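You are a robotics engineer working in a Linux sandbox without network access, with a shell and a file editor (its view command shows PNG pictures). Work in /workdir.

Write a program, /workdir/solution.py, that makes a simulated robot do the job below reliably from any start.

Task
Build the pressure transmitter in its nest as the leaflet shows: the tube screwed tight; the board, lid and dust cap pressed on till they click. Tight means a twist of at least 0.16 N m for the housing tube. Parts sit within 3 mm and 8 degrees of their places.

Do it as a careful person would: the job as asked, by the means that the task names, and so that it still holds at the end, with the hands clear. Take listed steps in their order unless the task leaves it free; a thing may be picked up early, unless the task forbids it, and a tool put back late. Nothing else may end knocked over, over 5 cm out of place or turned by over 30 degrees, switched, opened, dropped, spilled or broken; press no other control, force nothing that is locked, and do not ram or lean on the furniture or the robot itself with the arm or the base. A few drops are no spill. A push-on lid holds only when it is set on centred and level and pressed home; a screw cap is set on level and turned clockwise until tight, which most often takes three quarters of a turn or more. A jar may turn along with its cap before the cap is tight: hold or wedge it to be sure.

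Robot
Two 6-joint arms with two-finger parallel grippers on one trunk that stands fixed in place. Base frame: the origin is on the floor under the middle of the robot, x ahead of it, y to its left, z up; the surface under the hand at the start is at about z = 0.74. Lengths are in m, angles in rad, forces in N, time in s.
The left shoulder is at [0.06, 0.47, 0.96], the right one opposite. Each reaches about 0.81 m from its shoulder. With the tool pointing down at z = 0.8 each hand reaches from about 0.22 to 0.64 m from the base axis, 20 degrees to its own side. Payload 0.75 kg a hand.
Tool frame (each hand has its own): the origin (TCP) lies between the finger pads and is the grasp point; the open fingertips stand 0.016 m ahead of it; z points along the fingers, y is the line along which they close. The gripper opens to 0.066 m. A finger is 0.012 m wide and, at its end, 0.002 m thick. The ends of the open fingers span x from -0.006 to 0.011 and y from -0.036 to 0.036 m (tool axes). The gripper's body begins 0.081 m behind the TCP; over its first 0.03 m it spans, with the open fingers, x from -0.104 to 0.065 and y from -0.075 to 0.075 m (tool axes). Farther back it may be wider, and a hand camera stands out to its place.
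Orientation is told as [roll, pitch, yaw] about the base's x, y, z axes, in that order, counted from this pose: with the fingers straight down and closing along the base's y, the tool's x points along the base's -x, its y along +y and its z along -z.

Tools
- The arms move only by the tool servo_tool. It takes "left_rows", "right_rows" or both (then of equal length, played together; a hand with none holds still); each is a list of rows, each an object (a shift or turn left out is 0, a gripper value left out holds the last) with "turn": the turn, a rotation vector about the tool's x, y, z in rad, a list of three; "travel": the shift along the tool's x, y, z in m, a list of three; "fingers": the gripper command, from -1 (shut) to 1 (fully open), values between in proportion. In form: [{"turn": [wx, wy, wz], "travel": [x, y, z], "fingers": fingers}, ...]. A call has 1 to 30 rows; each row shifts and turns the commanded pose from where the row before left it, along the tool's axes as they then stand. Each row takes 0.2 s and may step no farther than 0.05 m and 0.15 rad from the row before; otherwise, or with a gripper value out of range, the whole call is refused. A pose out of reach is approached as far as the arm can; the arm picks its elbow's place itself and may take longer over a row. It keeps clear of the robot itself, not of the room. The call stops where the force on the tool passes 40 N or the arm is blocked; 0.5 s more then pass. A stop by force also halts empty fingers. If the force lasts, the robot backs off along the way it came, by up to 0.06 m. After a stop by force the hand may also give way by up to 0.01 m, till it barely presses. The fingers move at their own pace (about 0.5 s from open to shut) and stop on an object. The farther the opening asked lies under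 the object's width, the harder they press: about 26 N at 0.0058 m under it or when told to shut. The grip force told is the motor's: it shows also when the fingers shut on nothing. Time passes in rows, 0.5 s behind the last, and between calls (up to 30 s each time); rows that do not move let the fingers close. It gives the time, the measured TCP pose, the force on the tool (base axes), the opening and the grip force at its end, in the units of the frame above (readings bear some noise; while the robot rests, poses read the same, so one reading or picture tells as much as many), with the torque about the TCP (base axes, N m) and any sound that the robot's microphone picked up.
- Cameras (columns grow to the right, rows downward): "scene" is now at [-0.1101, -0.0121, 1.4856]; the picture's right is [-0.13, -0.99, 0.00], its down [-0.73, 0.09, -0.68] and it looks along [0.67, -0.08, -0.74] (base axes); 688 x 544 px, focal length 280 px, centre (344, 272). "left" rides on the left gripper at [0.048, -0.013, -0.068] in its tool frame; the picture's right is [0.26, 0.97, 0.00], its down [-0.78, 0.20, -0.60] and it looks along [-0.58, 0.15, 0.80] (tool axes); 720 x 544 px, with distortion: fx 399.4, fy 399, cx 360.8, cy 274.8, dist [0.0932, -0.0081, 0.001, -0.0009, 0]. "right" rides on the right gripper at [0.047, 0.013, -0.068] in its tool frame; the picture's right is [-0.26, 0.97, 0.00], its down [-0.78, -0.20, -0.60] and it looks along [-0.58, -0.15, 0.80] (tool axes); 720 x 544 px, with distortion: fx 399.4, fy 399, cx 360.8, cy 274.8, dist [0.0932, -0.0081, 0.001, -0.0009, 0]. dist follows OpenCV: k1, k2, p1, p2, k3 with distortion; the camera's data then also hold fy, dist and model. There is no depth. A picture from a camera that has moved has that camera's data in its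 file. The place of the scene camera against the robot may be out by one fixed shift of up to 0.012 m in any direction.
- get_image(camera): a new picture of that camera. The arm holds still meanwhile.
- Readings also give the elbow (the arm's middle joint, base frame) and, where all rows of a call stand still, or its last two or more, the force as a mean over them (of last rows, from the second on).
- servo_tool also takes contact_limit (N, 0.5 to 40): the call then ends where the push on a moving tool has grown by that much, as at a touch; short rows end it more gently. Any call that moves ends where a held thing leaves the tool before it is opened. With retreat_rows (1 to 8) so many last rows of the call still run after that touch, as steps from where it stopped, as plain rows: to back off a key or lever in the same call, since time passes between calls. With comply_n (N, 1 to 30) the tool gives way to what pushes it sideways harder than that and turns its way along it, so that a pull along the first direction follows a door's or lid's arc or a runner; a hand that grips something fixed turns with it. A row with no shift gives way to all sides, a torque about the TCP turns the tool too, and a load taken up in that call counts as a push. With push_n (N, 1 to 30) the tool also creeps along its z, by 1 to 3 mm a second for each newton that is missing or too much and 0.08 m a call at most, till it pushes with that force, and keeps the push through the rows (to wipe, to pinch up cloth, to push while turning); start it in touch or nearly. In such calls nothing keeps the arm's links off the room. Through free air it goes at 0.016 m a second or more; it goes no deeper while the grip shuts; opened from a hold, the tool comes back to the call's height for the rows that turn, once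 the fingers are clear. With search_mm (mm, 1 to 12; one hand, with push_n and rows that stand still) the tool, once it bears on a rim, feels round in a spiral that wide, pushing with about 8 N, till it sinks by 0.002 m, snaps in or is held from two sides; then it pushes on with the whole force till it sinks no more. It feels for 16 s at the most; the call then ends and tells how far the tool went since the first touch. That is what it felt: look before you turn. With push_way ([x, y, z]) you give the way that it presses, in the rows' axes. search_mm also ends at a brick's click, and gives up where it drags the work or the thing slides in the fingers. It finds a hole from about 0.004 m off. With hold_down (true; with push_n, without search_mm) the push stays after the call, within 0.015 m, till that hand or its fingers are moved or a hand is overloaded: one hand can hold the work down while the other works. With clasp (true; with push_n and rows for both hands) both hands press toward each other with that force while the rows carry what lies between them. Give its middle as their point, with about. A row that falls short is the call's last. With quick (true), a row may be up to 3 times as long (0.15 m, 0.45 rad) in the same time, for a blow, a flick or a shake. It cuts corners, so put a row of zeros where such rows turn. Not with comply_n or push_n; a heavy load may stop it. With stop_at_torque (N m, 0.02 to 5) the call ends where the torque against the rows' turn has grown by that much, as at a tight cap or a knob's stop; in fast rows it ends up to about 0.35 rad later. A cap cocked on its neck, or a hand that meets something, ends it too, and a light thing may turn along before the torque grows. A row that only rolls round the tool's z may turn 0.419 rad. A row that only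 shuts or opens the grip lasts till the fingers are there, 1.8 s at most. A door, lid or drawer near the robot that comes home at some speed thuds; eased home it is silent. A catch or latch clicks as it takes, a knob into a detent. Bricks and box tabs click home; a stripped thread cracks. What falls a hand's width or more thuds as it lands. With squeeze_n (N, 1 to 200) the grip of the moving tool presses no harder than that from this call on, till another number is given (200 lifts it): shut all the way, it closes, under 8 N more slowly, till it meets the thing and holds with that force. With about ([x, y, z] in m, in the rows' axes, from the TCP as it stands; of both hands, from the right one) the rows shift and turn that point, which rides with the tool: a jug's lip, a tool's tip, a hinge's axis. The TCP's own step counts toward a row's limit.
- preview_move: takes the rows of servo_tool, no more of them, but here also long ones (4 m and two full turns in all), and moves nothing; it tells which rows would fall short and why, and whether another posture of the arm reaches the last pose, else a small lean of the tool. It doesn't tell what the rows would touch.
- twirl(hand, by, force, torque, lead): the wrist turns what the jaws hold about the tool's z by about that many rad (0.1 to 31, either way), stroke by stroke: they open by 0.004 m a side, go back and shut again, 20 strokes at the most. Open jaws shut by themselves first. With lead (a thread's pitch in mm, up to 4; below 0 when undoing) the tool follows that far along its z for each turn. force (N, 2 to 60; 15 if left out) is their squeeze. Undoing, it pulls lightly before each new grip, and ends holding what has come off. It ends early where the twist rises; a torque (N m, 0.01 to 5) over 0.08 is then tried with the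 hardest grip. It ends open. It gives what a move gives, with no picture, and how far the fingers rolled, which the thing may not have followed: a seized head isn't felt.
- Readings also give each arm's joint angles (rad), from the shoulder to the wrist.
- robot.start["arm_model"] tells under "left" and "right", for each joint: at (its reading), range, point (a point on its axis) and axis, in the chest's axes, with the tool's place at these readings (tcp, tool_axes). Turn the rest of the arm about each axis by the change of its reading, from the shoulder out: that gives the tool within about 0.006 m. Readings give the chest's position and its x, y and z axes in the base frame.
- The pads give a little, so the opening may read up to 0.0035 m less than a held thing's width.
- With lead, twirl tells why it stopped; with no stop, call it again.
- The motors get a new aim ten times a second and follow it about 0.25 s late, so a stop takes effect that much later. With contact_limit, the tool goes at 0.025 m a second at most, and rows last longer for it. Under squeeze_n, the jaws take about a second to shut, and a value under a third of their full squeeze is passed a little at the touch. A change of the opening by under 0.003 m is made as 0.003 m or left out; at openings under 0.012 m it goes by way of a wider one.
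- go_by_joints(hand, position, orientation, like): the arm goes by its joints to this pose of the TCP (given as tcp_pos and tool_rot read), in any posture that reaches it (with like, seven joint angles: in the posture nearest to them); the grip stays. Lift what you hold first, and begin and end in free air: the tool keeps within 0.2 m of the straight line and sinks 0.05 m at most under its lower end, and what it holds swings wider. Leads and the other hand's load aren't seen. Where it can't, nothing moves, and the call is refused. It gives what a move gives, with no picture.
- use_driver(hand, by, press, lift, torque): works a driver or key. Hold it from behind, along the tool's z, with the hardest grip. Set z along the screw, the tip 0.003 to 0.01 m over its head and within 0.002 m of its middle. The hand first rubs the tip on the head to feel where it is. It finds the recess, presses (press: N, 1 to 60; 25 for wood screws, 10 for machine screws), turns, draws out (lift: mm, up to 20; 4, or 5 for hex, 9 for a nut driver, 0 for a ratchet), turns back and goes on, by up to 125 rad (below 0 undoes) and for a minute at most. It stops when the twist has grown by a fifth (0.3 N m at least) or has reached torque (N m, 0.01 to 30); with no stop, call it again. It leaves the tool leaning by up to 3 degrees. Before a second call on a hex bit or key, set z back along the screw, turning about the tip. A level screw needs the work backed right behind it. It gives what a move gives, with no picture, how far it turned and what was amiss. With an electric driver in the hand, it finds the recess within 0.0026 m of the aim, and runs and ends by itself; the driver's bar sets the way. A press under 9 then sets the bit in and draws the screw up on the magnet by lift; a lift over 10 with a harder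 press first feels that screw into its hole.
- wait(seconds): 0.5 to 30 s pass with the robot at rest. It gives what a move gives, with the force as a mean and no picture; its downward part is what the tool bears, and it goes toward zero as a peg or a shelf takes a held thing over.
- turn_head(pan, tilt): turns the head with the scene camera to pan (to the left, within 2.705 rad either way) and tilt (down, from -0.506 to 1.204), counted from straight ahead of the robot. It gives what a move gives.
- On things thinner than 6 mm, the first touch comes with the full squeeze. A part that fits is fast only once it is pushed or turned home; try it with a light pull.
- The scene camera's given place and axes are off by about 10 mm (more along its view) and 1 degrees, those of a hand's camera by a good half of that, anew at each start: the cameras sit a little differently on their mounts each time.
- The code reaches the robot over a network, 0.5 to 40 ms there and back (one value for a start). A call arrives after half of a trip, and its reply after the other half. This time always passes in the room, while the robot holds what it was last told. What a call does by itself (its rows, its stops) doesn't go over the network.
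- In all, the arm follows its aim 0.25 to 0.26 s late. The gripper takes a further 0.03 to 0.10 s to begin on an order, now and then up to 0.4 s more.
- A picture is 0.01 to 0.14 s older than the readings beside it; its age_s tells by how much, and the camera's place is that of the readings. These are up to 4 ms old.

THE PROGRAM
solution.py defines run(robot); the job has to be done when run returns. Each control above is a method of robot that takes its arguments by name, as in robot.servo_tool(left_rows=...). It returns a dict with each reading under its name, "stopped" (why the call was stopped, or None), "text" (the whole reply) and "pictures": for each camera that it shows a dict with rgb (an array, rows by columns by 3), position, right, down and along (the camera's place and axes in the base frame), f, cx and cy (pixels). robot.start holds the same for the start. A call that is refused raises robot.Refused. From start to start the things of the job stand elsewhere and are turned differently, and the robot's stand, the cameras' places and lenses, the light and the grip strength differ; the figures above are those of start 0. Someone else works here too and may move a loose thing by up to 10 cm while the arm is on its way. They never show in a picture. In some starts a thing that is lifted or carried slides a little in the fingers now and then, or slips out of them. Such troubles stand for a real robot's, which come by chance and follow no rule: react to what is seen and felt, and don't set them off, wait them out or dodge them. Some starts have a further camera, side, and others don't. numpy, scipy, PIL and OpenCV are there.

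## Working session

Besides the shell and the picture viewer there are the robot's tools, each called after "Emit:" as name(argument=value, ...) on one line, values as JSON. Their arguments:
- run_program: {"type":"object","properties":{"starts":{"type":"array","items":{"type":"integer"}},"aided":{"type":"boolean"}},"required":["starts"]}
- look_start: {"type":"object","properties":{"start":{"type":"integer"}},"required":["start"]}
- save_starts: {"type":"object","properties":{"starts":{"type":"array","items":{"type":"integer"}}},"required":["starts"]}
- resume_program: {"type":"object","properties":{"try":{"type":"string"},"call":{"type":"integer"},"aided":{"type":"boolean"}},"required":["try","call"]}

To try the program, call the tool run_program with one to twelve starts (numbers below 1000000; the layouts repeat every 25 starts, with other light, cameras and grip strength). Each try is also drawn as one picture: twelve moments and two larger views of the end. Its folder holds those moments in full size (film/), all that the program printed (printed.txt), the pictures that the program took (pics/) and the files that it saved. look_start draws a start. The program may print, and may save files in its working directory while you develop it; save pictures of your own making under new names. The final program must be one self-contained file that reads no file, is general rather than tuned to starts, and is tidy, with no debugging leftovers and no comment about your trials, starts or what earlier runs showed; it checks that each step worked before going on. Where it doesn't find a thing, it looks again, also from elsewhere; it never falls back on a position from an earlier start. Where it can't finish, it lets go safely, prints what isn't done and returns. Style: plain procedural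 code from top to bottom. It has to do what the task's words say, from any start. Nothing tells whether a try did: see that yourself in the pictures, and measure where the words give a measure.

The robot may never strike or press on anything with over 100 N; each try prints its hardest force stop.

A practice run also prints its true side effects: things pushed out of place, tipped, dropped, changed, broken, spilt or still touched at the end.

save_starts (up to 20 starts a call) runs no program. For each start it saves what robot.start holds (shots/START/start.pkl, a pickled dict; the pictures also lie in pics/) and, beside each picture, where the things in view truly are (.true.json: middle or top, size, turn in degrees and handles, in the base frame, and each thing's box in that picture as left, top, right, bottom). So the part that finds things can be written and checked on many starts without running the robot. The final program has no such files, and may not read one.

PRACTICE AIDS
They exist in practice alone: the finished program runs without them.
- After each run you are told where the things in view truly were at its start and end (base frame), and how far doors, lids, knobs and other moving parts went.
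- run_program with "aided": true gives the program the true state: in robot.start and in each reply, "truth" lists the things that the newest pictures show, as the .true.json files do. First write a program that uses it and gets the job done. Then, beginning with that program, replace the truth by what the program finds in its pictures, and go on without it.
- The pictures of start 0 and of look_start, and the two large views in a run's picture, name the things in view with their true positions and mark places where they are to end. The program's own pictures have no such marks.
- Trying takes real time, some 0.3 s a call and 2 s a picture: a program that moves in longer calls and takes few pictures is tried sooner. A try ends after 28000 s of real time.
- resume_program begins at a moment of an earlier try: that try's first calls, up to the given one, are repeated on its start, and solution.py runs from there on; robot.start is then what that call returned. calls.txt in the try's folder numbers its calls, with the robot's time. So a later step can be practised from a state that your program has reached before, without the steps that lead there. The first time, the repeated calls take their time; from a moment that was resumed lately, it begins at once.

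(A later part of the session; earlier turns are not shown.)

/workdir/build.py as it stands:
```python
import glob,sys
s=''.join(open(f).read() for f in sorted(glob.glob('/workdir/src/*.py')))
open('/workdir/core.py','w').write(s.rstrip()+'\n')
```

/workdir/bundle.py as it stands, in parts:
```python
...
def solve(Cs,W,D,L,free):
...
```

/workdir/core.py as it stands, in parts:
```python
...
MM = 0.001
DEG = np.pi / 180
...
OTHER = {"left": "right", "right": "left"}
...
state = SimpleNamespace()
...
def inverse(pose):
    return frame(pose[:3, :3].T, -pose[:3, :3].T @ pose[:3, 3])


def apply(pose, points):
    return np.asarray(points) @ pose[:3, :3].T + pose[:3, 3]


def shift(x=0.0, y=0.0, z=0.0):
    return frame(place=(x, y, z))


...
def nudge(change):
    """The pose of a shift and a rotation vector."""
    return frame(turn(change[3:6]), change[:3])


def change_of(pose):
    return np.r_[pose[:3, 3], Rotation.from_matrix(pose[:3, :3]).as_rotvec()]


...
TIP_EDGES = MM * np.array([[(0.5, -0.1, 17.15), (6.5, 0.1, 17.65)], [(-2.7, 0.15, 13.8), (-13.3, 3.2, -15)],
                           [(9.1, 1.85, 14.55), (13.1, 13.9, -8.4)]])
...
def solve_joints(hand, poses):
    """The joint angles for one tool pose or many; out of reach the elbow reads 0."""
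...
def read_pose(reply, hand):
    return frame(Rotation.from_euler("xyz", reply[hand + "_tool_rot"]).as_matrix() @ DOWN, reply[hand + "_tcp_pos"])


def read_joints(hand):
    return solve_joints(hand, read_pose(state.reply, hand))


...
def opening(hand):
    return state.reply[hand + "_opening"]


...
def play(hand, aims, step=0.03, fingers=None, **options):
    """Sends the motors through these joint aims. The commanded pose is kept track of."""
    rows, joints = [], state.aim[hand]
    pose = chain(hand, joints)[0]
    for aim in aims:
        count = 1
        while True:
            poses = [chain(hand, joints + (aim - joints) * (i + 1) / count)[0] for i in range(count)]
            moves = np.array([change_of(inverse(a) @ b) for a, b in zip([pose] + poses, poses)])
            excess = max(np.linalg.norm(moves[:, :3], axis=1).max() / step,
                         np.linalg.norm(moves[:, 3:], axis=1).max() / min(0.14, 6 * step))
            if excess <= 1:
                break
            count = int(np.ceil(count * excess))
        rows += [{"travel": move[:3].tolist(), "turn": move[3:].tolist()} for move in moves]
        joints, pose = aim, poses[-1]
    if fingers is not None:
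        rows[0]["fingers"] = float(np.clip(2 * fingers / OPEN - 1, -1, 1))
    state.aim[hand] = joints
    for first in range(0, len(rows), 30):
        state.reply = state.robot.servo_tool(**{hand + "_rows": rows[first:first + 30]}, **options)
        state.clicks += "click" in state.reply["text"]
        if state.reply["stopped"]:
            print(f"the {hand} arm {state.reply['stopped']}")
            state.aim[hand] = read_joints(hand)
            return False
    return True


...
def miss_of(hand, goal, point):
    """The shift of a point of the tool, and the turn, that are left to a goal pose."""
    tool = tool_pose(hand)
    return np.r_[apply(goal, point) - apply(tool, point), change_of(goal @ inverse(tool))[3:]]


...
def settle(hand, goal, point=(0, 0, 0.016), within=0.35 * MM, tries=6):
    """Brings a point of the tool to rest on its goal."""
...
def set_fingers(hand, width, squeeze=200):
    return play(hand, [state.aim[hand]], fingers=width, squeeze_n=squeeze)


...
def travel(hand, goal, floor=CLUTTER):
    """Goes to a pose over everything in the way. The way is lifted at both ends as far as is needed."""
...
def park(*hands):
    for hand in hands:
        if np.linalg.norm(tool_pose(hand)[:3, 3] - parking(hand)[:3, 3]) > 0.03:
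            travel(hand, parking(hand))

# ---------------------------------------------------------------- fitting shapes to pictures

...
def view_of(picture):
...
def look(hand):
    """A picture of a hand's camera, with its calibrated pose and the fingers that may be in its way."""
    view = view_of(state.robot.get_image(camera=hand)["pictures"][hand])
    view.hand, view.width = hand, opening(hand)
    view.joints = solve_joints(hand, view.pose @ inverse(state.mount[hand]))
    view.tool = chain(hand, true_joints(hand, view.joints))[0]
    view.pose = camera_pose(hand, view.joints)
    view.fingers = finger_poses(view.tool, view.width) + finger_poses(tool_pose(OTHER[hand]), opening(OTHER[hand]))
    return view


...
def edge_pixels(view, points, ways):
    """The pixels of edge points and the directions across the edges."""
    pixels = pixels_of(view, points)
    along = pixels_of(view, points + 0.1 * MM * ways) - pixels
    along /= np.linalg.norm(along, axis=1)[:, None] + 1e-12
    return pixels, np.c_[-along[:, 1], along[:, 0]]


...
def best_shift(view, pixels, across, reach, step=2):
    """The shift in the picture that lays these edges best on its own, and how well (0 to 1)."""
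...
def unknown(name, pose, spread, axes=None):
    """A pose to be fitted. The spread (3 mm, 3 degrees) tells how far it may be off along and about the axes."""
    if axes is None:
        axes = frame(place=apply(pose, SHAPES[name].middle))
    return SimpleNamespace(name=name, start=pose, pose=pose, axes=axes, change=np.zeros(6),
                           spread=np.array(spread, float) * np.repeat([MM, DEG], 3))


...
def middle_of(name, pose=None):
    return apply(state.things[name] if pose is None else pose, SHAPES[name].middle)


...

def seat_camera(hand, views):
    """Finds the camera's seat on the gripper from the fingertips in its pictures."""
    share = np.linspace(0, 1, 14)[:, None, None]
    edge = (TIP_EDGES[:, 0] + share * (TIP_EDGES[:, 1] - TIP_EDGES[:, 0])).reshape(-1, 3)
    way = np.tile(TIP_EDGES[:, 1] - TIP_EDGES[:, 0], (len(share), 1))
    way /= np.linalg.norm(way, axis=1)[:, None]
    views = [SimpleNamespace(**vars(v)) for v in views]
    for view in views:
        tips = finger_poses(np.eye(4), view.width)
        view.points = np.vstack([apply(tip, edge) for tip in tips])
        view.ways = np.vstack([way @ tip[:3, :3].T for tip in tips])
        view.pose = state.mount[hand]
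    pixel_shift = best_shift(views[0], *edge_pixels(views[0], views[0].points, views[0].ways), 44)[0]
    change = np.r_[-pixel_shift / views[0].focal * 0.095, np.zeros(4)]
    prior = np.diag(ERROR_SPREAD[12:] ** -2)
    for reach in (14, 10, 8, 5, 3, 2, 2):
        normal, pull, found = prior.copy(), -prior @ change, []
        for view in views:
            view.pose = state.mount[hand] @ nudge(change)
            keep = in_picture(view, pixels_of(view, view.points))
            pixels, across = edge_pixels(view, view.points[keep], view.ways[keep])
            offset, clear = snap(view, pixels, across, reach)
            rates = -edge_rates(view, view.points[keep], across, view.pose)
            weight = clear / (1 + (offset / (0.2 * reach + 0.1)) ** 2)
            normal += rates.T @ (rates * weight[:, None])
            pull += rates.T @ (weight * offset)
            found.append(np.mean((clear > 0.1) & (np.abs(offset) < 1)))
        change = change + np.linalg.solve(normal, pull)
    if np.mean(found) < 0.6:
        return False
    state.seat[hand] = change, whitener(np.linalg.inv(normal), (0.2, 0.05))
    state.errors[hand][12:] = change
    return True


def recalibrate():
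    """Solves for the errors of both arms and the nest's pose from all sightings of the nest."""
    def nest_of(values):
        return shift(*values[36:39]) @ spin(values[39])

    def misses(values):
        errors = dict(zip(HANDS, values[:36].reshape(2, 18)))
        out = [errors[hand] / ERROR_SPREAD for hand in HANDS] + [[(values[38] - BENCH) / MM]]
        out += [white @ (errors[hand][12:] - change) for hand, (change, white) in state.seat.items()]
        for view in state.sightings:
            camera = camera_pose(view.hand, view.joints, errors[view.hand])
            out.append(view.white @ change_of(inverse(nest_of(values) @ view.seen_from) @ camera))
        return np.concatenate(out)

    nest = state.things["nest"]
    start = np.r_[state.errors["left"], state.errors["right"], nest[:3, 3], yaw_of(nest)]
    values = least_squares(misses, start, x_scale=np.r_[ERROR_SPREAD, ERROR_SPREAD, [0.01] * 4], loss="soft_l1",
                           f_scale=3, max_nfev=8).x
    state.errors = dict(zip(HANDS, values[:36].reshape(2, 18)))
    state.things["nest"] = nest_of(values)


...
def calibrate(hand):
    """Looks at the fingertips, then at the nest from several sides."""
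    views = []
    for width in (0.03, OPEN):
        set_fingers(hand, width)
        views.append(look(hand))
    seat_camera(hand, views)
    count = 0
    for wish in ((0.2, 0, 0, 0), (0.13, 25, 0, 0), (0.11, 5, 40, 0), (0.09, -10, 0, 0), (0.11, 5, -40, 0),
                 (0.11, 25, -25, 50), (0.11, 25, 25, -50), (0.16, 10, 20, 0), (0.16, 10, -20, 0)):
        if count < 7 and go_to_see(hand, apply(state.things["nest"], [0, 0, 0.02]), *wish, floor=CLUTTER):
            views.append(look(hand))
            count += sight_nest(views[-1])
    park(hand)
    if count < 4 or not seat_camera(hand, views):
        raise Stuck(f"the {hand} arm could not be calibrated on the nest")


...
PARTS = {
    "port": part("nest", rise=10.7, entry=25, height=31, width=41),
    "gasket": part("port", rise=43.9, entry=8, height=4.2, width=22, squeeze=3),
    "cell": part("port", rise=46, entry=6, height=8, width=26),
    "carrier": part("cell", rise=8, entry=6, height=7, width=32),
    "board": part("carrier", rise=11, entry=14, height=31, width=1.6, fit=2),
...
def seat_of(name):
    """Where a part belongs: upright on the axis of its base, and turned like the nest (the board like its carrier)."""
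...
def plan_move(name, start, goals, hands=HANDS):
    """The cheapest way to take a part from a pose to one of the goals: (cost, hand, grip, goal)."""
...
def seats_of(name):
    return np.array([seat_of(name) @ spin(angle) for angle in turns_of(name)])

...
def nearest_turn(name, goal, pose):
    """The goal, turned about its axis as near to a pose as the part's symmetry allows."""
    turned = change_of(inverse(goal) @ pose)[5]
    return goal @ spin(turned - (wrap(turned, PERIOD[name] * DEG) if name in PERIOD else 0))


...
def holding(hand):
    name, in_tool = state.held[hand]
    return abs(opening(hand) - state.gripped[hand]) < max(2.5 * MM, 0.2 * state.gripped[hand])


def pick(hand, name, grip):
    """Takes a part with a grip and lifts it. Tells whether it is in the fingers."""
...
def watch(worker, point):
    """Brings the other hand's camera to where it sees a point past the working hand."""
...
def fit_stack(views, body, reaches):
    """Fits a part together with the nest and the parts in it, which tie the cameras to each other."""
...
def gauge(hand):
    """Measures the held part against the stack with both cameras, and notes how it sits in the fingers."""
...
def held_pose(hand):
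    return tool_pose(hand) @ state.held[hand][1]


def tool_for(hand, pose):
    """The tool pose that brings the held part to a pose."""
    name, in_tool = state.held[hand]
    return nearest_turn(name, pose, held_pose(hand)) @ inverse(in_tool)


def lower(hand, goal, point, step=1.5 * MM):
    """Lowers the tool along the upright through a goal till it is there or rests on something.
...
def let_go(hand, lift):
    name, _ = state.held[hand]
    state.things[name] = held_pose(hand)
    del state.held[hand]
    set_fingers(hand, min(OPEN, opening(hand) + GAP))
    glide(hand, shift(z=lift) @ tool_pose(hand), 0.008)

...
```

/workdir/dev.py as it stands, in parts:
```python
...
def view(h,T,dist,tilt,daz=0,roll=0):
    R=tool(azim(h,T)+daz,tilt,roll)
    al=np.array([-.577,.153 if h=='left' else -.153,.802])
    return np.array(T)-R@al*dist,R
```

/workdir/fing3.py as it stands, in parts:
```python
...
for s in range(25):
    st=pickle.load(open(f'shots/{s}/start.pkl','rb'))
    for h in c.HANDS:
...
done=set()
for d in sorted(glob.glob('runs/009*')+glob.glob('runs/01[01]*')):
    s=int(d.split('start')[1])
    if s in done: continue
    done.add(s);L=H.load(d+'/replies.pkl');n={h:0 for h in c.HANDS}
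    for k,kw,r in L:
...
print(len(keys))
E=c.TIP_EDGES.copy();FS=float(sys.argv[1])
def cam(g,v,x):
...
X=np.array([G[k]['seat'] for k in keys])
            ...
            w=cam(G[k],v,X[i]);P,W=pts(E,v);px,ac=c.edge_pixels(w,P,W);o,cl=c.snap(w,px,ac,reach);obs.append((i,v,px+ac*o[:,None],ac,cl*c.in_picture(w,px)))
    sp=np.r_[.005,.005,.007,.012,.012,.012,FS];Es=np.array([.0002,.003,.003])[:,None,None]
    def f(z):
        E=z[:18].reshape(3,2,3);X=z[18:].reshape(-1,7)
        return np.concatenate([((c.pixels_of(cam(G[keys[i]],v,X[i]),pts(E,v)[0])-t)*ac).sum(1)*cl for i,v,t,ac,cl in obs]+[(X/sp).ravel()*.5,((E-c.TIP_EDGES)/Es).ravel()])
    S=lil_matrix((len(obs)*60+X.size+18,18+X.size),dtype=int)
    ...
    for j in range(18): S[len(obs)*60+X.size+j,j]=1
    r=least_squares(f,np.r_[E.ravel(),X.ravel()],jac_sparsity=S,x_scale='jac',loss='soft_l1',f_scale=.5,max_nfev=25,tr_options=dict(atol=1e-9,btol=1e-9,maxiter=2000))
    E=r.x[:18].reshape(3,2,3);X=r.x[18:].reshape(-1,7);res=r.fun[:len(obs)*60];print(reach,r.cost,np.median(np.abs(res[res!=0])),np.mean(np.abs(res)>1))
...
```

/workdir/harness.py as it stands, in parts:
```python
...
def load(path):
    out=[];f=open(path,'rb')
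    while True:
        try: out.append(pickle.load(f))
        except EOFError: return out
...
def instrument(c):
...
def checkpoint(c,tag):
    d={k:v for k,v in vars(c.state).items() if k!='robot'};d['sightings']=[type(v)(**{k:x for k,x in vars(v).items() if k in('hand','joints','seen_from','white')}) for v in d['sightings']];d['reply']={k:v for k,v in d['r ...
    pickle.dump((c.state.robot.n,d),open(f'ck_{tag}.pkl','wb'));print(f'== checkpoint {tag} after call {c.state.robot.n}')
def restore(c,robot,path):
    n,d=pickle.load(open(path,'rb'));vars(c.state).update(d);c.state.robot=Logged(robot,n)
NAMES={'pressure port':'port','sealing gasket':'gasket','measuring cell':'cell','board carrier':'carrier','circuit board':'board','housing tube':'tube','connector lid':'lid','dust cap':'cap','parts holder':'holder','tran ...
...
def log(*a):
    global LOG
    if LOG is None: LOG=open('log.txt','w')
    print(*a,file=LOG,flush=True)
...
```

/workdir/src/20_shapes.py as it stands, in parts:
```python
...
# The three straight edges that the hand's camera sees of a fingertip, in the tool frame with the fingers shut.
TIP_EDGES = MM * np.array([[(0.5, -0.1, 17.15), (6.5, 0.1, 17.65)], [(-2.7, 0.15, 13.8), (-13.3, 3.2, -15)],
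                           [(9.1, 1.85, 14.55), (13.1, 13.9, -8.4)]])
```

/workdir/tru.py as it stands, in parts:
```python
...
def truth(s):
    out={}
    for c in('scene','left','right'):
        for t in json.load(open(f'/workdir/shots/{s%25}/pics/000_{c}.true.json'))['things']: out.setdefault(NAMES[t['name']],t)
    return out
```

```bash
cd /workdir && python3 - <<'E'
s=open('fing3.py').read()
s=s.replace("Es=np.array([.0002,.003,.003])[:,None,None]","Es=np.array([.0002,.003,.003])[:,None,None]*np.ones((3,2,3));Es[1:,:,2]=1e-5;Es[0,:,0]=1e-5")
s=s.replace("loss='soft_l1',f_scale=.5","loss=lambda z:np.where(np.arange(len(z))<len(obs)*60,[np.log1p(z),1/(1+z),-1/(1+z)**2],[z,z*0+1,z*0]),f_scale=.7")
s=s.replace("E=c.TIP_EDGES.copy();","E=c.TIP_EDGES.copy();E[2]=[[.0082,.0028,.01455],[.0131,.0132,-.0084]];E0=E.copy();").replace("(E-c.TIP_EDGES)","(E-E0)")
s=s.replace("keys=[]\n","keys=[];c.TIP_EDGES[2]=[[.0082,.0028,.01455],[.0131,.0132,-.0084]]\n").replace("'< 0.2'","'< 0.55'")
open('fing3.py','w').write(s)
E
python3 fing3.py 1e-5 > v/f1.txt & python3 fing3.py 0.01 > v/f2.txt; wait; cat v/f1.txt; head -16 v/f2.txt
```

```text
40
5 118.29697730214183 0.0962912625126801 0.012601626016260163
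4 113.04087348333205 0.08758389971900914 0.01097560975609756
3 108.99233154218925 0.08639344665192913 0.009959349593495936
2 105.67212428231635 0.08583736252673609 0.00853658536585366
[[[  0.5   -0.09  17.06]
  [  6.5    0.04  17.4 ]]

 [[ -3.32   0.21  13.8 ]
  [-13.32   3.14 -15.  ]]

 [[  8.18   3.02  14.55]
  [ 13.14  13.13  -8.4 ]]]
left [  1.36  -1.47   2.78 -14.82  -0.08  -1.18   0.  ] [3.04 3.72 5.5  5.1  6.27 8.41 0.  ]
right [  0.08  -1.87   0.53 -12.73   1.46  -0.32   0.  ] [ 4.63  2.9   3.26  5.11  9.27 15.78  0.  ]
(1, 'left') [  4.48   1.61   3.52 -11.67   0.89  -6.89   0.  ] [0.22 0.11 0.11 0.14]
(1, 'right') [-3.95  3.13  1.79 -7.86  2.49  9.05  0.  ] [0.2  0.15 0.14 0.26]
(2, 'left') [  3.24   6.28   5.   -18.14  -5.49 -12.52   0.  ] [0.18 0.11 0.1  0.12]
(2, 'right') [  1.29  -2.58   4.48 -22.23  -1.44   4.68  -0.  ] [0.19 0.09 0.09 0.23]
(4, 'left') [ -4.4   -5.21  -0.9  -17.18   1.33  -9.41   0.  ] [0.16 0.09 0.08 0.17]
(4, 'right') [  3.39  -2.58  -0.43 -12.07   0.01  -4.35   0.  ] [0.19 0.08 0.24 0.12]
(5, 'left') [ -1.27   1.53  -3.12 -13.95  -7.78  -0.93   0.  ] [0.16 0.09 0.1  0.1 ]
(5, 'right') [  2.89   4.37   2.3  -16.93   4.68  -5.4    0.  ] [0.17 0.12 0.11 0.14]
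(8, 'left') [ -1.6   -8.73   9.17 -20.07   2.94  -4.56  -0.  ] [0.23 0.09 0.11 0.1 ]
(9, 'left') [  2.36  -1.39   0.58 -18.53  -4.99   4.97   0.  ] [0.21 0.09 0.22 0.09]
(13, 'left') [ -3.25  -4.82  10.92 -14.03  -0.49  -7.28  -0.  ] [0.16 0.09 0.1  0.11]
(19, 'left') [  1.57  -3.3  -10.81 -21.29   2.04   2.58  -0.  ] [0.19 0.09 0.09 0.08]
(19, 'right') [  6.09  -6.44  -2.23 -13.77   1.71   4.19  -0.  ] [0.23 0.11 0.16 0.17]
(20, 'left') [  2.74  -1.22  11.34 -11.49   2.37   4.03   0.  ] [0.44 0.22 0.2  0.2 ]
40
5 117.26132319780831 0.0961993684922978 0.011788617886178862
4 111.04944229896671 0.08702339017203652 0.01016260162601626
3 107.70532248705085 0.08632857468024867 0.009146341463414634
2 104.6742838068044 0.08620590195933626 0.007723577235772358
[[[  0.5   -0.1   17.09]
  [  6.5    0.04  17.43]]

 [[ -3.35   0.2   13.8 ]
  [-13.34   3.14 -15.  ]]

 [[  8.17   3.02  14.55]
  [ 13.14  13.13  -8.4 ]]]
left [  1.36  -1.47   2.72 -14.77  -0.06  -1.24   1.24] [3.04 3.72 5.47 5.17 6.26 8.4  1.47]
right [  0.08  -1.86   0.45 -12.67   1.44  -0.25   1.39] [ 4.63  2.89  3.24  5.12  9.28 15.79  1.77]
(1, 'left') [  4.48   1.6    3.53 -11.72   0.88  -6.92   0.44] [0.22 0.1  0.1  0.13]
```

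```bash
cd /workdir && python3 - <<'E'
s=open('fing3.py').read()
a=s.index("    r=least_squares");b=s.index("    E=r.x")
s=s[:a]+'''    from scipy.optimize._numdiff import approx_derivative
    z=np.r_[E.ravel(),X.ravel()]
    for it in range(6):
        F=f(z);J=approx_derivative(f,z,method='2-point',abs_step=1e-7,sparsity=S).toarray();w=np.where(np.arange(len(F))<len(obs)*60,1/(1+(F/.6)**2),1)
        z=z-np.linalg.solve(J.T@(J*w[:,None]),J.T@(w*F))
    r=c.SimpleNamespace(x=z,fun=f(z),cost=(w*F*F).sum())
'''+s[b:]
s=s.replace("(X/sp).ravel()*.5","(X/sp).ravel()")
open('fing3.py','w').write(s)
E
python3 fing3.py 1e-5 > v/f1.txt & python3 fing3.py 0.03 > v/f2.txt; wait; cat v/f1.txt; head -20 v/f2.txt
```

```text
40
5 235.0203722969153 0.08591534971916885 0.011178861788617886
4 231.46427125899697 0.07849014668273444 0.01016260162601626
3 229.44009778865802 0.07821803704337629 0.009552845528455284
2 228.7430871028995 0.07746197888061689 0.009552845528455284
[[[  0.5   -0.09  17.25]
  [  6.5    0.03  17.48]]

 [[ -3.31   0.24  13.8 ]
  [-13.69   3.13 -15.  ]]

 [[  8.29   3.11  14.55]
  [ 12.94  13.05  -8.4 ]]]
left [ 1.24 -0.35  2.97 -0.69  1.43  0.88  0.  ] [3.03 3.74 5.49 4.34 5.6  8.27 0.  ]
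right [ 0.27 -0.82  0.69  0.25 -0.76 -2.29  0.  ] [ 4.46  2.97  3.26  4.18  5.64 15.43  0.  ]
(1, 'left') [ 4.31  2.82  3.78  3.73  2.96 -4.54  0.  ] [0.21 0.1  0.12 0.13]
(1, 'right') [-3.73  4.25  2.05  6.32 -0.03  6.91 -0.  ] [0.2  0.12 0.13 0.27]
(2, 'left') [  3.08   7.42   5.3   -3.34  -3.51 -10.39   0.  ] [0.17 0.15 0.13 0.12]
(2, 'right') [ 1.42 -1.34  4.67 -5.77 -3.31  2.22  0.  ] [0.15 0.08 0.08 0.2 ]
(4, 'left') [-4.66 -3.89 -0.75 -1.08  4.39 -6.89  0.  ] [0.16 0.08 0.08 0.16]
(4, 'right') [ 3.66 -1.32 -0.23  3.69 -3.01 -6.73  0.  ] [0.25 0.08 0.24 0.12]
(5, 'left') [-1.52  2.82 -2.86  1.43 -5.11  1.32  0.  ] [0.17 0.08 0.09 0.1 ]
(5, 'right') [ 3.13  5.51  2.59 -2.11  2.07 -7.56  0.  ] [0.18 0.11 0.11 0.15]
(8, 'left') [-1.87 -7.59  9.28 -4.11  6.43 -2.15  0.  ] [0.21 0.08 0.09 0.09]
(9, 'left') [ 2.13 -0.1   0.79 -2.72 -2.37  7.35  0.  ] [0.18 0.09 0.15 0.09]
(13, 'left') [-3.42 -3.69 11.08  2.12  1.98 -4.92  0.  ] [0.14 0.07 0.08 0.11]
(19, 'left') [  1.38  -1.82 -10.64  -5.26   3.99   5.12  -0.  ] [0.19 0.09 0.08 0.08]
(19, 'right') [ 6.36 -5.09 -2.11  2.75 -1.45  1.75 -0.  ] [0.24 0.12 0.16 0.17]
(20, 'left') [ 3.12 -0.22 11.53  2.1  -1.48  5.75 -0.  ] [0.24 0.15 0.15 0.16]
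40
5 232.6871213167756 0.08471103137765737 0.010772357723577236
4 229.41538296566625 0.07899953055133555 0.00934959349593496
3 228.82958179912617 0.07923046020590596 0.009146341463414634
2 227.31798238568595 0.07992262557110394 0.008333333333333333
[[[  0.5   -0.1   17.24]
  [  6.5    0.04  17.49]]

 [[ -3.36   0.23  13.8 ]
  [-13.73   3.13 -15.  ]]

 [[  8.25   3.08  14.55]
  [ 12.91  13.01  -8.4 ]]]
left [ 1.23 -0.28  2.78 -0.36  1.47  0.77  2.81] [3.05 3.72 5.35 3.9  5.57 8.27 4.71]
right [ 0.26 -0.81  0.59 -0.12 -0.56 -2.16  1.53] [ 4.47  2.98  3.11  3.72  5.7  15.55  7.12]
(1, 'left') [ 4.29  2.86  3.61  3.73  3.07 -4.7   2.34] [0.2  0.1  0.12 0.14]
(1, 'right') [-3.71  4.25  2.    5.84 -0.12  7.    0.96] [0.22 0.13 0.13 0.27]
(2, 'left') [  3.03   7.56   4.9   -2.21  -3.06 -10.51   5.33] [0.16 0.15 0.13 0.13]
(2, 'right') [ 1.48 -1.21  4.29 -4.88 -3.8   2.32  5.  ] [0.17 0.07 0.08 0.15]
(4, 'left') [-4.72 -3.73 -1.28  0.13  4.88 -6.95  6.29] [0.16 0.09 0.08 0.17]
```

```bash
cd /workdir && python3 - <<'E'
s=open('src/20_shapes.py').read()
a=s.index('TIP_EDGES =')
s=s[:a]+'''TIP_EDGES = MM * np.array([[(0.5, -0.09, 17.25), (6.5, 0.03, 17.48)], [(-3.31, 0.24, 13.8), (-13.69, 3.13, -15)],
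                           [(8.29, 3.11, 14.55), (12.94, 13.05, -8.4)]])
'''
open('src/20_shapes.py','w').write(s)
s=open('src/50_calib.py').read()
a=s.index("        view.pose = state.mount[hand]\n");b=s.index("    prior = np.diag(ERROR")
s=s[:a]+'''    view, guesses = views[0], []
    for depth, roll in itertools.product(np.arange(-16, 17, 4) * MM, (-DEG, 0, DEG)):
        view.pose = state.mount[hand] @ nudge([0, 0, depth, 0, 0, roll])
        pixel_shift, score = best_shift(view, *edge_pixels(view, view.points, view.ways), 70)
        guesses.append((score, np.r_[-pixel_shift / view.focal * (0.088 - depth), depth, 0, 0, roll]))
    change = max(guesses, key=lambda guess: guess[0])[1]
'''+s[b:]
s=s.replace("for reach in (14, 10, 8, 5, 3, 2, 2):","for reach in (10, 8, 6, 4, 3, 2, 2):")
open('src/50_calib.py','w').write(s)
E
python3 build.py; cat > t2.py <<'E'
import core as c, harness as H, numpy as np, sys,pickle,cv2,glob,time
src=open('core.py').read()
exec(src[src.index('def seat_camera'):src.index('def recalibrate')].replace('    if np.mean(found)','    print("%.2f"%np.mean(found),end=" ")\n    if np.mean(found)'),vars(c))
done=set()
for d in sorted(glob.glob('runs/009*')+glob.glob('runs/01[01]*')):
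    s=int(d.split('start')[1])
    if s in done: continue
    done.add(s);L=H.load(d+'/replies.pkl');V={h:[] for h in c.HANDS};st=L[0][2]
    for k,kw,r in L:
        if k=='servo_tool': rep=r
        if k=='get_image' and kw['camera']!='scene' and len(V[kw['camera']])<9:
            h=kw['camera'];v=c.view_of(r['pictures'][h]);v.width=rep[h+'_opening'];V[h].append(v)
    for h in V:
        if not V[h]: continue
        c.state.mount={h:c.inverse(c.read_pose(st,h))@c.view_of(st['pictures'][h]).pose};c.state.seat={};c.state.errors={h:np.zeros(18)}
        c.seat_camera(h,V[h][:2]);c.seat_camera(h,V[h]);print(s,h,c.state.errors[h][12:]*1000)
for s in range(25):
    st=pickle.load(open(f'shots/{s}/start.pkl','rb'))
    for h in c.HANDS:
        v=c.view_of(st['pictures'][h]);v.width=st[h+'_opening'];c.state.mount={h:c.inverse(c.read_pose(st,h))@v.pose};c.state.errors={h:np.zeros(18)};c.seat_camera(h,[v])
E
time python3 t2.py
```

```text
1.00 1.00 1 left [ 4.27  2.79  3.76  3.21  3.36 -4.49]
0.99 0.99 1 right [-3.65  4.24  2.07  6.37 -0.84  6.73]
1.00 1.00 19 left [  1.36  -1.91 -10.63  -6.27   4.1    5.01]
0.99 0.99 19 right [ 6.36 -5.14 -2.12  2.16 -1.47  1.83]
1.00 0.98 4 left [-4.75 -3.94 -0.75 -1.63  5.16 -6.96]
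1.00 0.98 4 right [ 3.7  -1.36 -0.23  3.22 -3.42 -6.63]
1.00 0.99 9 left [ 2.07 -0.17  0.79 -3.51 -1.83  7.32]
0.98 0.99 9 right [-3.39  5.02 -8.7   0.05 -5.12  5.46]
1.00 0.99 13 left [-3.48 -3.76 11.08  1.13  2.54 -5.01]
1.00 1.00 2 left [  3.06   7.37   5.28  -4.05  -3.47 -10.38]
1.00 0.99 2 right [ 1.45 -1.44  4.67 -7.14 -3.57  2.34]
1.00 1.00 20 left [ 3.05 -0.29 11.54  1.25 -0.74  5.62]
1.00 0.99 5 left [-1.59  2.77 -2.88  0.88 -4.54  1.26]
1.00 1.00 5 right [ 3.19  5.46  2.59 -2.76  1.53 -7.7 ]
1.00 0.99 8 left [-1.94 -7.65  9.28 -5.04  7.13 -2.25]
1.00 0.98 0.99 1.00 1.00 0.99 1.00 1.00 0.98 0.99 1.00 0.65 1.00 0.98 1.00 1.00 1.00 1.00 1.00 1.00 1.00 0.99 0.71 1.00 1.00 1.00 0.65 1.00 0.99 0.99 0.96 1.00 0.98 1.00 0.69 1.00 1.00 1.00 1.00 1.00 1.00 0.99 1.00 0.98 1.00 1.00 1.00 1.00 1.00 1.00 
real	1m54.789s
user	1m51.763s
sys	0m3.171s
```

```bash
cd /workdir && python3 - <<'E'
s=open('src/50_calib.py').read()
s=s.replace("np.mean(found) < 0.6","np.mean(found) < 0.85").replace("view.points, view.ways), 70)","view.points, view.ways), 69, 3)")
s=s.replace("    seat_camera(hand, views)\n    count","    seated = seat_camera(hand, views)\n    count").replace("if count < 4 or not seat_camera(hand, views):","if count < 4 or not (seated or seat_camera(hand, views[::-1])):")
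open('src/50_calib.py','w').write(s)
s=open('src/80_handle.py').read()
s+='''

def line_up(hand, goal, clearance):
    """Holds the part this far above its seat, correcting by the cameras till it hangs straight over it."""
    name = state.held[hand][0]
    for _ in range(4):
        foot = state.held[hand][1][:3, 3]
        settle(hand, tool_for(hand, shift(z=clearance) @ goal(name)), foot)
        if not (holding(hand) and gauge(hand)):
            return False
        miss = miss_of(hand, tool_for(hand, shift(z=clearance) @ goal(name)), state.held[hand][1][:3, 3])
        if np.linalg.norm(miss[:2]) < 0.4 * MM and np.linalg.norm(miss[3:]) < 1.2 * DEG:
            break
    return True
'''
open('src/80_handle.py','w').write(s)
s=open('harness.py').read()
s+='''
def trace(c,*names):
    for n in names:
        def wrap(f,n):
            def g(*a,**k):
                r=f(*a,**k);h=a[0] if a and isinstance(a[0],str) and a[0] in c.HANDS else None;x=''
                if n in('inch','settle'): x=c.miss_of(a[0],a[1],a[2])*1000
                if n=='inch': x=f"{x} F{c.state.reply[h+'_wrist_force']} lag{(c.read_joints(h)-c.state.aim[h])*1000}"
                if n=='gauge':
                    nm=c.state.held[h][0];x=f"rel {c.change_of(c.inverse(c.nearest_turn(nm,c.seat_of(nm),c.held_pose(h)))@c.held_pose(h))*1000} intool {c.apply(c.state.held[h][1],[0,0,c.PARTS[nm].height])*1000} axis {c.state.held[h][1][:3,2]*1000}"
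                if n=='set_fingers': x=f"{a[1]:.4f} -> {c.opening(h):.4f} {c.state.reply[h+'_gripper_force']}N"
                if n=='resight': x=f"{a[1]} {c.middle_of(a[1])*1000}"
                if n=='plan_move': x=f"{a[0]} {r[0]:.2f} {r[1]} "+(f"q {c.solve_joints(r[1],a[1]@r[2])} {c.solve_joints(r[1],r[3]@r[2])}" if r[1] else '')
                log(c.state.robot.n,n,h or '',r if isinstance(r,(bool,float,np.bool_)) else '',x);return r
            return g
        setattr(c,n,wrap(getattr(c,n),n))
def tv(c,r,name):
    r.get_image(camera='scene')
    for k,t in r.truth.items():
        if NAMES.get(k) in name: log('TRUTH',k,t['centre'],t['yaw'],t['tilt'],t.get('foot_top_z'))
'''
open('harness.py','w').write(s)
E
python3 build.py; cat > solution.py <<'E'
import sys; sys.path.insert(0,'/workdir')
import core as c, harness as H, numpy as np, time
from core import state,shift,MM,inverse
def run(robot):
    H.restore(c,robot,'/workdir/runs/011_start1/ck_stock.pkl');r=state.robot
    H.instrument(c);H.trace(c,'inch','settle','gauge','set_fingers','resight','plan_move','travel','watch','pick','lower','line_up')
    for name in ('port',):
        cost,hand,grip,goal=c.plan_move(name,state.things[name],c.seats_of(name))
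        if not c.pick(hand,name,grip): return
        P=c.PARTS[name]
        c.travel(hand,shift(z=P.entry+0.012)@goal@inverse(state.held[hand][1]))
        c.watch(hand,goal[:3,3]+[0,0,0.03])
        c.line_up(hand,c.seat_of,P.entry+0.004)
        c.lower(hand,c.tool_for(hand,shift(z=0.009)@c.seat_of(name)),state.held[hand][1][:3,3],0.003)
        c.line_up(hand,c.seat_of,0.009)
        left=c.lower(hand,c.tool_for(hand,shift(z=-0.004)@c.seat_of(name)),state.held[hand][1][:3,3])
        c.gauge(hand)
        c.let_go(hand,0.04);c.set_fingers(hand,c.OPEN)
        b=c.fit_stack([c.look(h) for h in c.HANDS],c.unknown(name,state.things[name],(1.5,1.5,2,2,2,3)),(6,4,3,2,2))
        state.things[name]=b.pose;state.built.append(name)
        H.log('final',name,b.support,c.change_of(inverse(c.nearest_turn(name,c.seat_of(name),b.pose))@b.pose)*1000);H.tv(c,r,[name])
        c.park(c.OTHER[hand],hand)
        H.checkpoint(c,name)
E
```

```text
(no output)
```

Emit:
resume_program(try="011_start1", call=59, aided=true)

```text
start 1: the program crashed; ended at 98 s after 0 calls; force stops 0; side effects: none; picture: runs/012_start1/film.png
truly, at the start (base frame, m): pressure port middle [0.543, 0.083, 0.766], turned -62.0 degrees; sealing gasket middle [0.438, 0.134, 0.772], turned -91.0 degrees; measuring cell middle [0.451, 0.256, 0.747], turned -76.0 degrees; board carrier middle [0.513, -0.044, 0.752], turned 55.0 degrees; circuit board middle [0.438, 0.099, 0.781], turned -91.0 degrees; housing tube middle [0.414, -0.259, 0.761], turned -66.0 degrees; connector lid middle [0.445, -0.16, 0.754], turned 113.0 degrees; dust cap middle [0.515, -0.115, 0.748], turned 138.0 degrees; parts holder middle [0.438, 0.144, 0.757], turned -91.0 degrees
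truly, at the end (base frame, m): pressure port middle [0.543, 0.083, 0.766], turned -62.0 degrees; sealing gasket middle [0.438, 0.134, 0.772], turned -91.0 degrees; measuring cell middle [0.451, 0.256, 0.747], turned -76.0 degrees; board carrier middle [0.513, -0.044, 0.752], turned 55.0 degrees; circuit board middle [0.438, 0.099, 0.781], turned -91.0 degrees; housing tube middle [0.414, -0.259, 0.761], turned -66.0 degrees; connector lid middle [0.445, -0.16, 0.754], turned 113.0 degrees; dust cap middle [0.515, -0.115, 0.748], turned 138.0 degrees; transmitter leaflet middle [0.712, -0.105, 0.873], turned -88.0 degrees; parts holder middle [0.438, 0.144, 0.757], turned -91.0 degrees
Traceback (most recent call last):
  File "solution.py", line 8, in run
    cost,hand,grip,goal=c.plan_move(name,state.things[name],c.seats_of(name))
                        ~~~~~~~~~~~^^^^^^^^^^^^^^^^^^^^^^^^^^^^^^^^^^^^^^^^^^
  File "/workdir/harness.py", line 85, in g
    r=f(*a,**k);h=a[0] if a and isinstance(a[0],str) and a[0] in c.HANDS else None;x=''
  File "/workdir/core.py", line 1107, in plan_move
    costs = costs[able] + 1.3 * grip_costs(hand, name, goals[:, None], grips[able])
                                ~~~~~~~~~~^^^^^^^^^^^^^^^^^^^^^^^^^^^^^^^^^^^^^^^^^
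  File "/workdir/core.py", line 1083, in grip_costs
    cost = strain(hand, poses) + np.where(np.abs(poses[..., 2, 1]) < 0.12, 0, np.inf)
           ~~~~~~^^^^^^^^^^^^^
  File "/workdir/core.py", line 1071, in strain
    joints = solve_joints(hand, poses) - state.errors[hand][:6]
             ~~~~~~~~~~~~^^^^^^^^^^^^^
  File "/workdir/core.py", line 198, in solve_joints
    m = np.swapaxes(Rotation.from_euler("ZY", angles).as_matrix(), -1, -2) @ poses[..., :3, :3] @ FLANGE.T
                    ~~~~~~~~~~~~~~~~~~~^^^^^^^^^^^^^^
  File "scipy/spatial/transform/_rotation.pyx", line 1428, in scipy.spatial.transform._rotation.Rotation.from_euler
  File "scipy/spatial/transform/_rotation.pyx", line 541, in scipy.spatial.transform._rotation._format_angles
ValueError: Expected `angles` to be at most 2-dimensional with width equal to number of axes specified, got (6, 44, 2) for shape
```

```bash
cd /workdir; d=$(ls -d runs/* | tail -1); echo $d; cat $d/log.txt; ls $d/fits
```

```text
runs/012_start1cat: runs/012_start1/log.txt: No such file or directory
```

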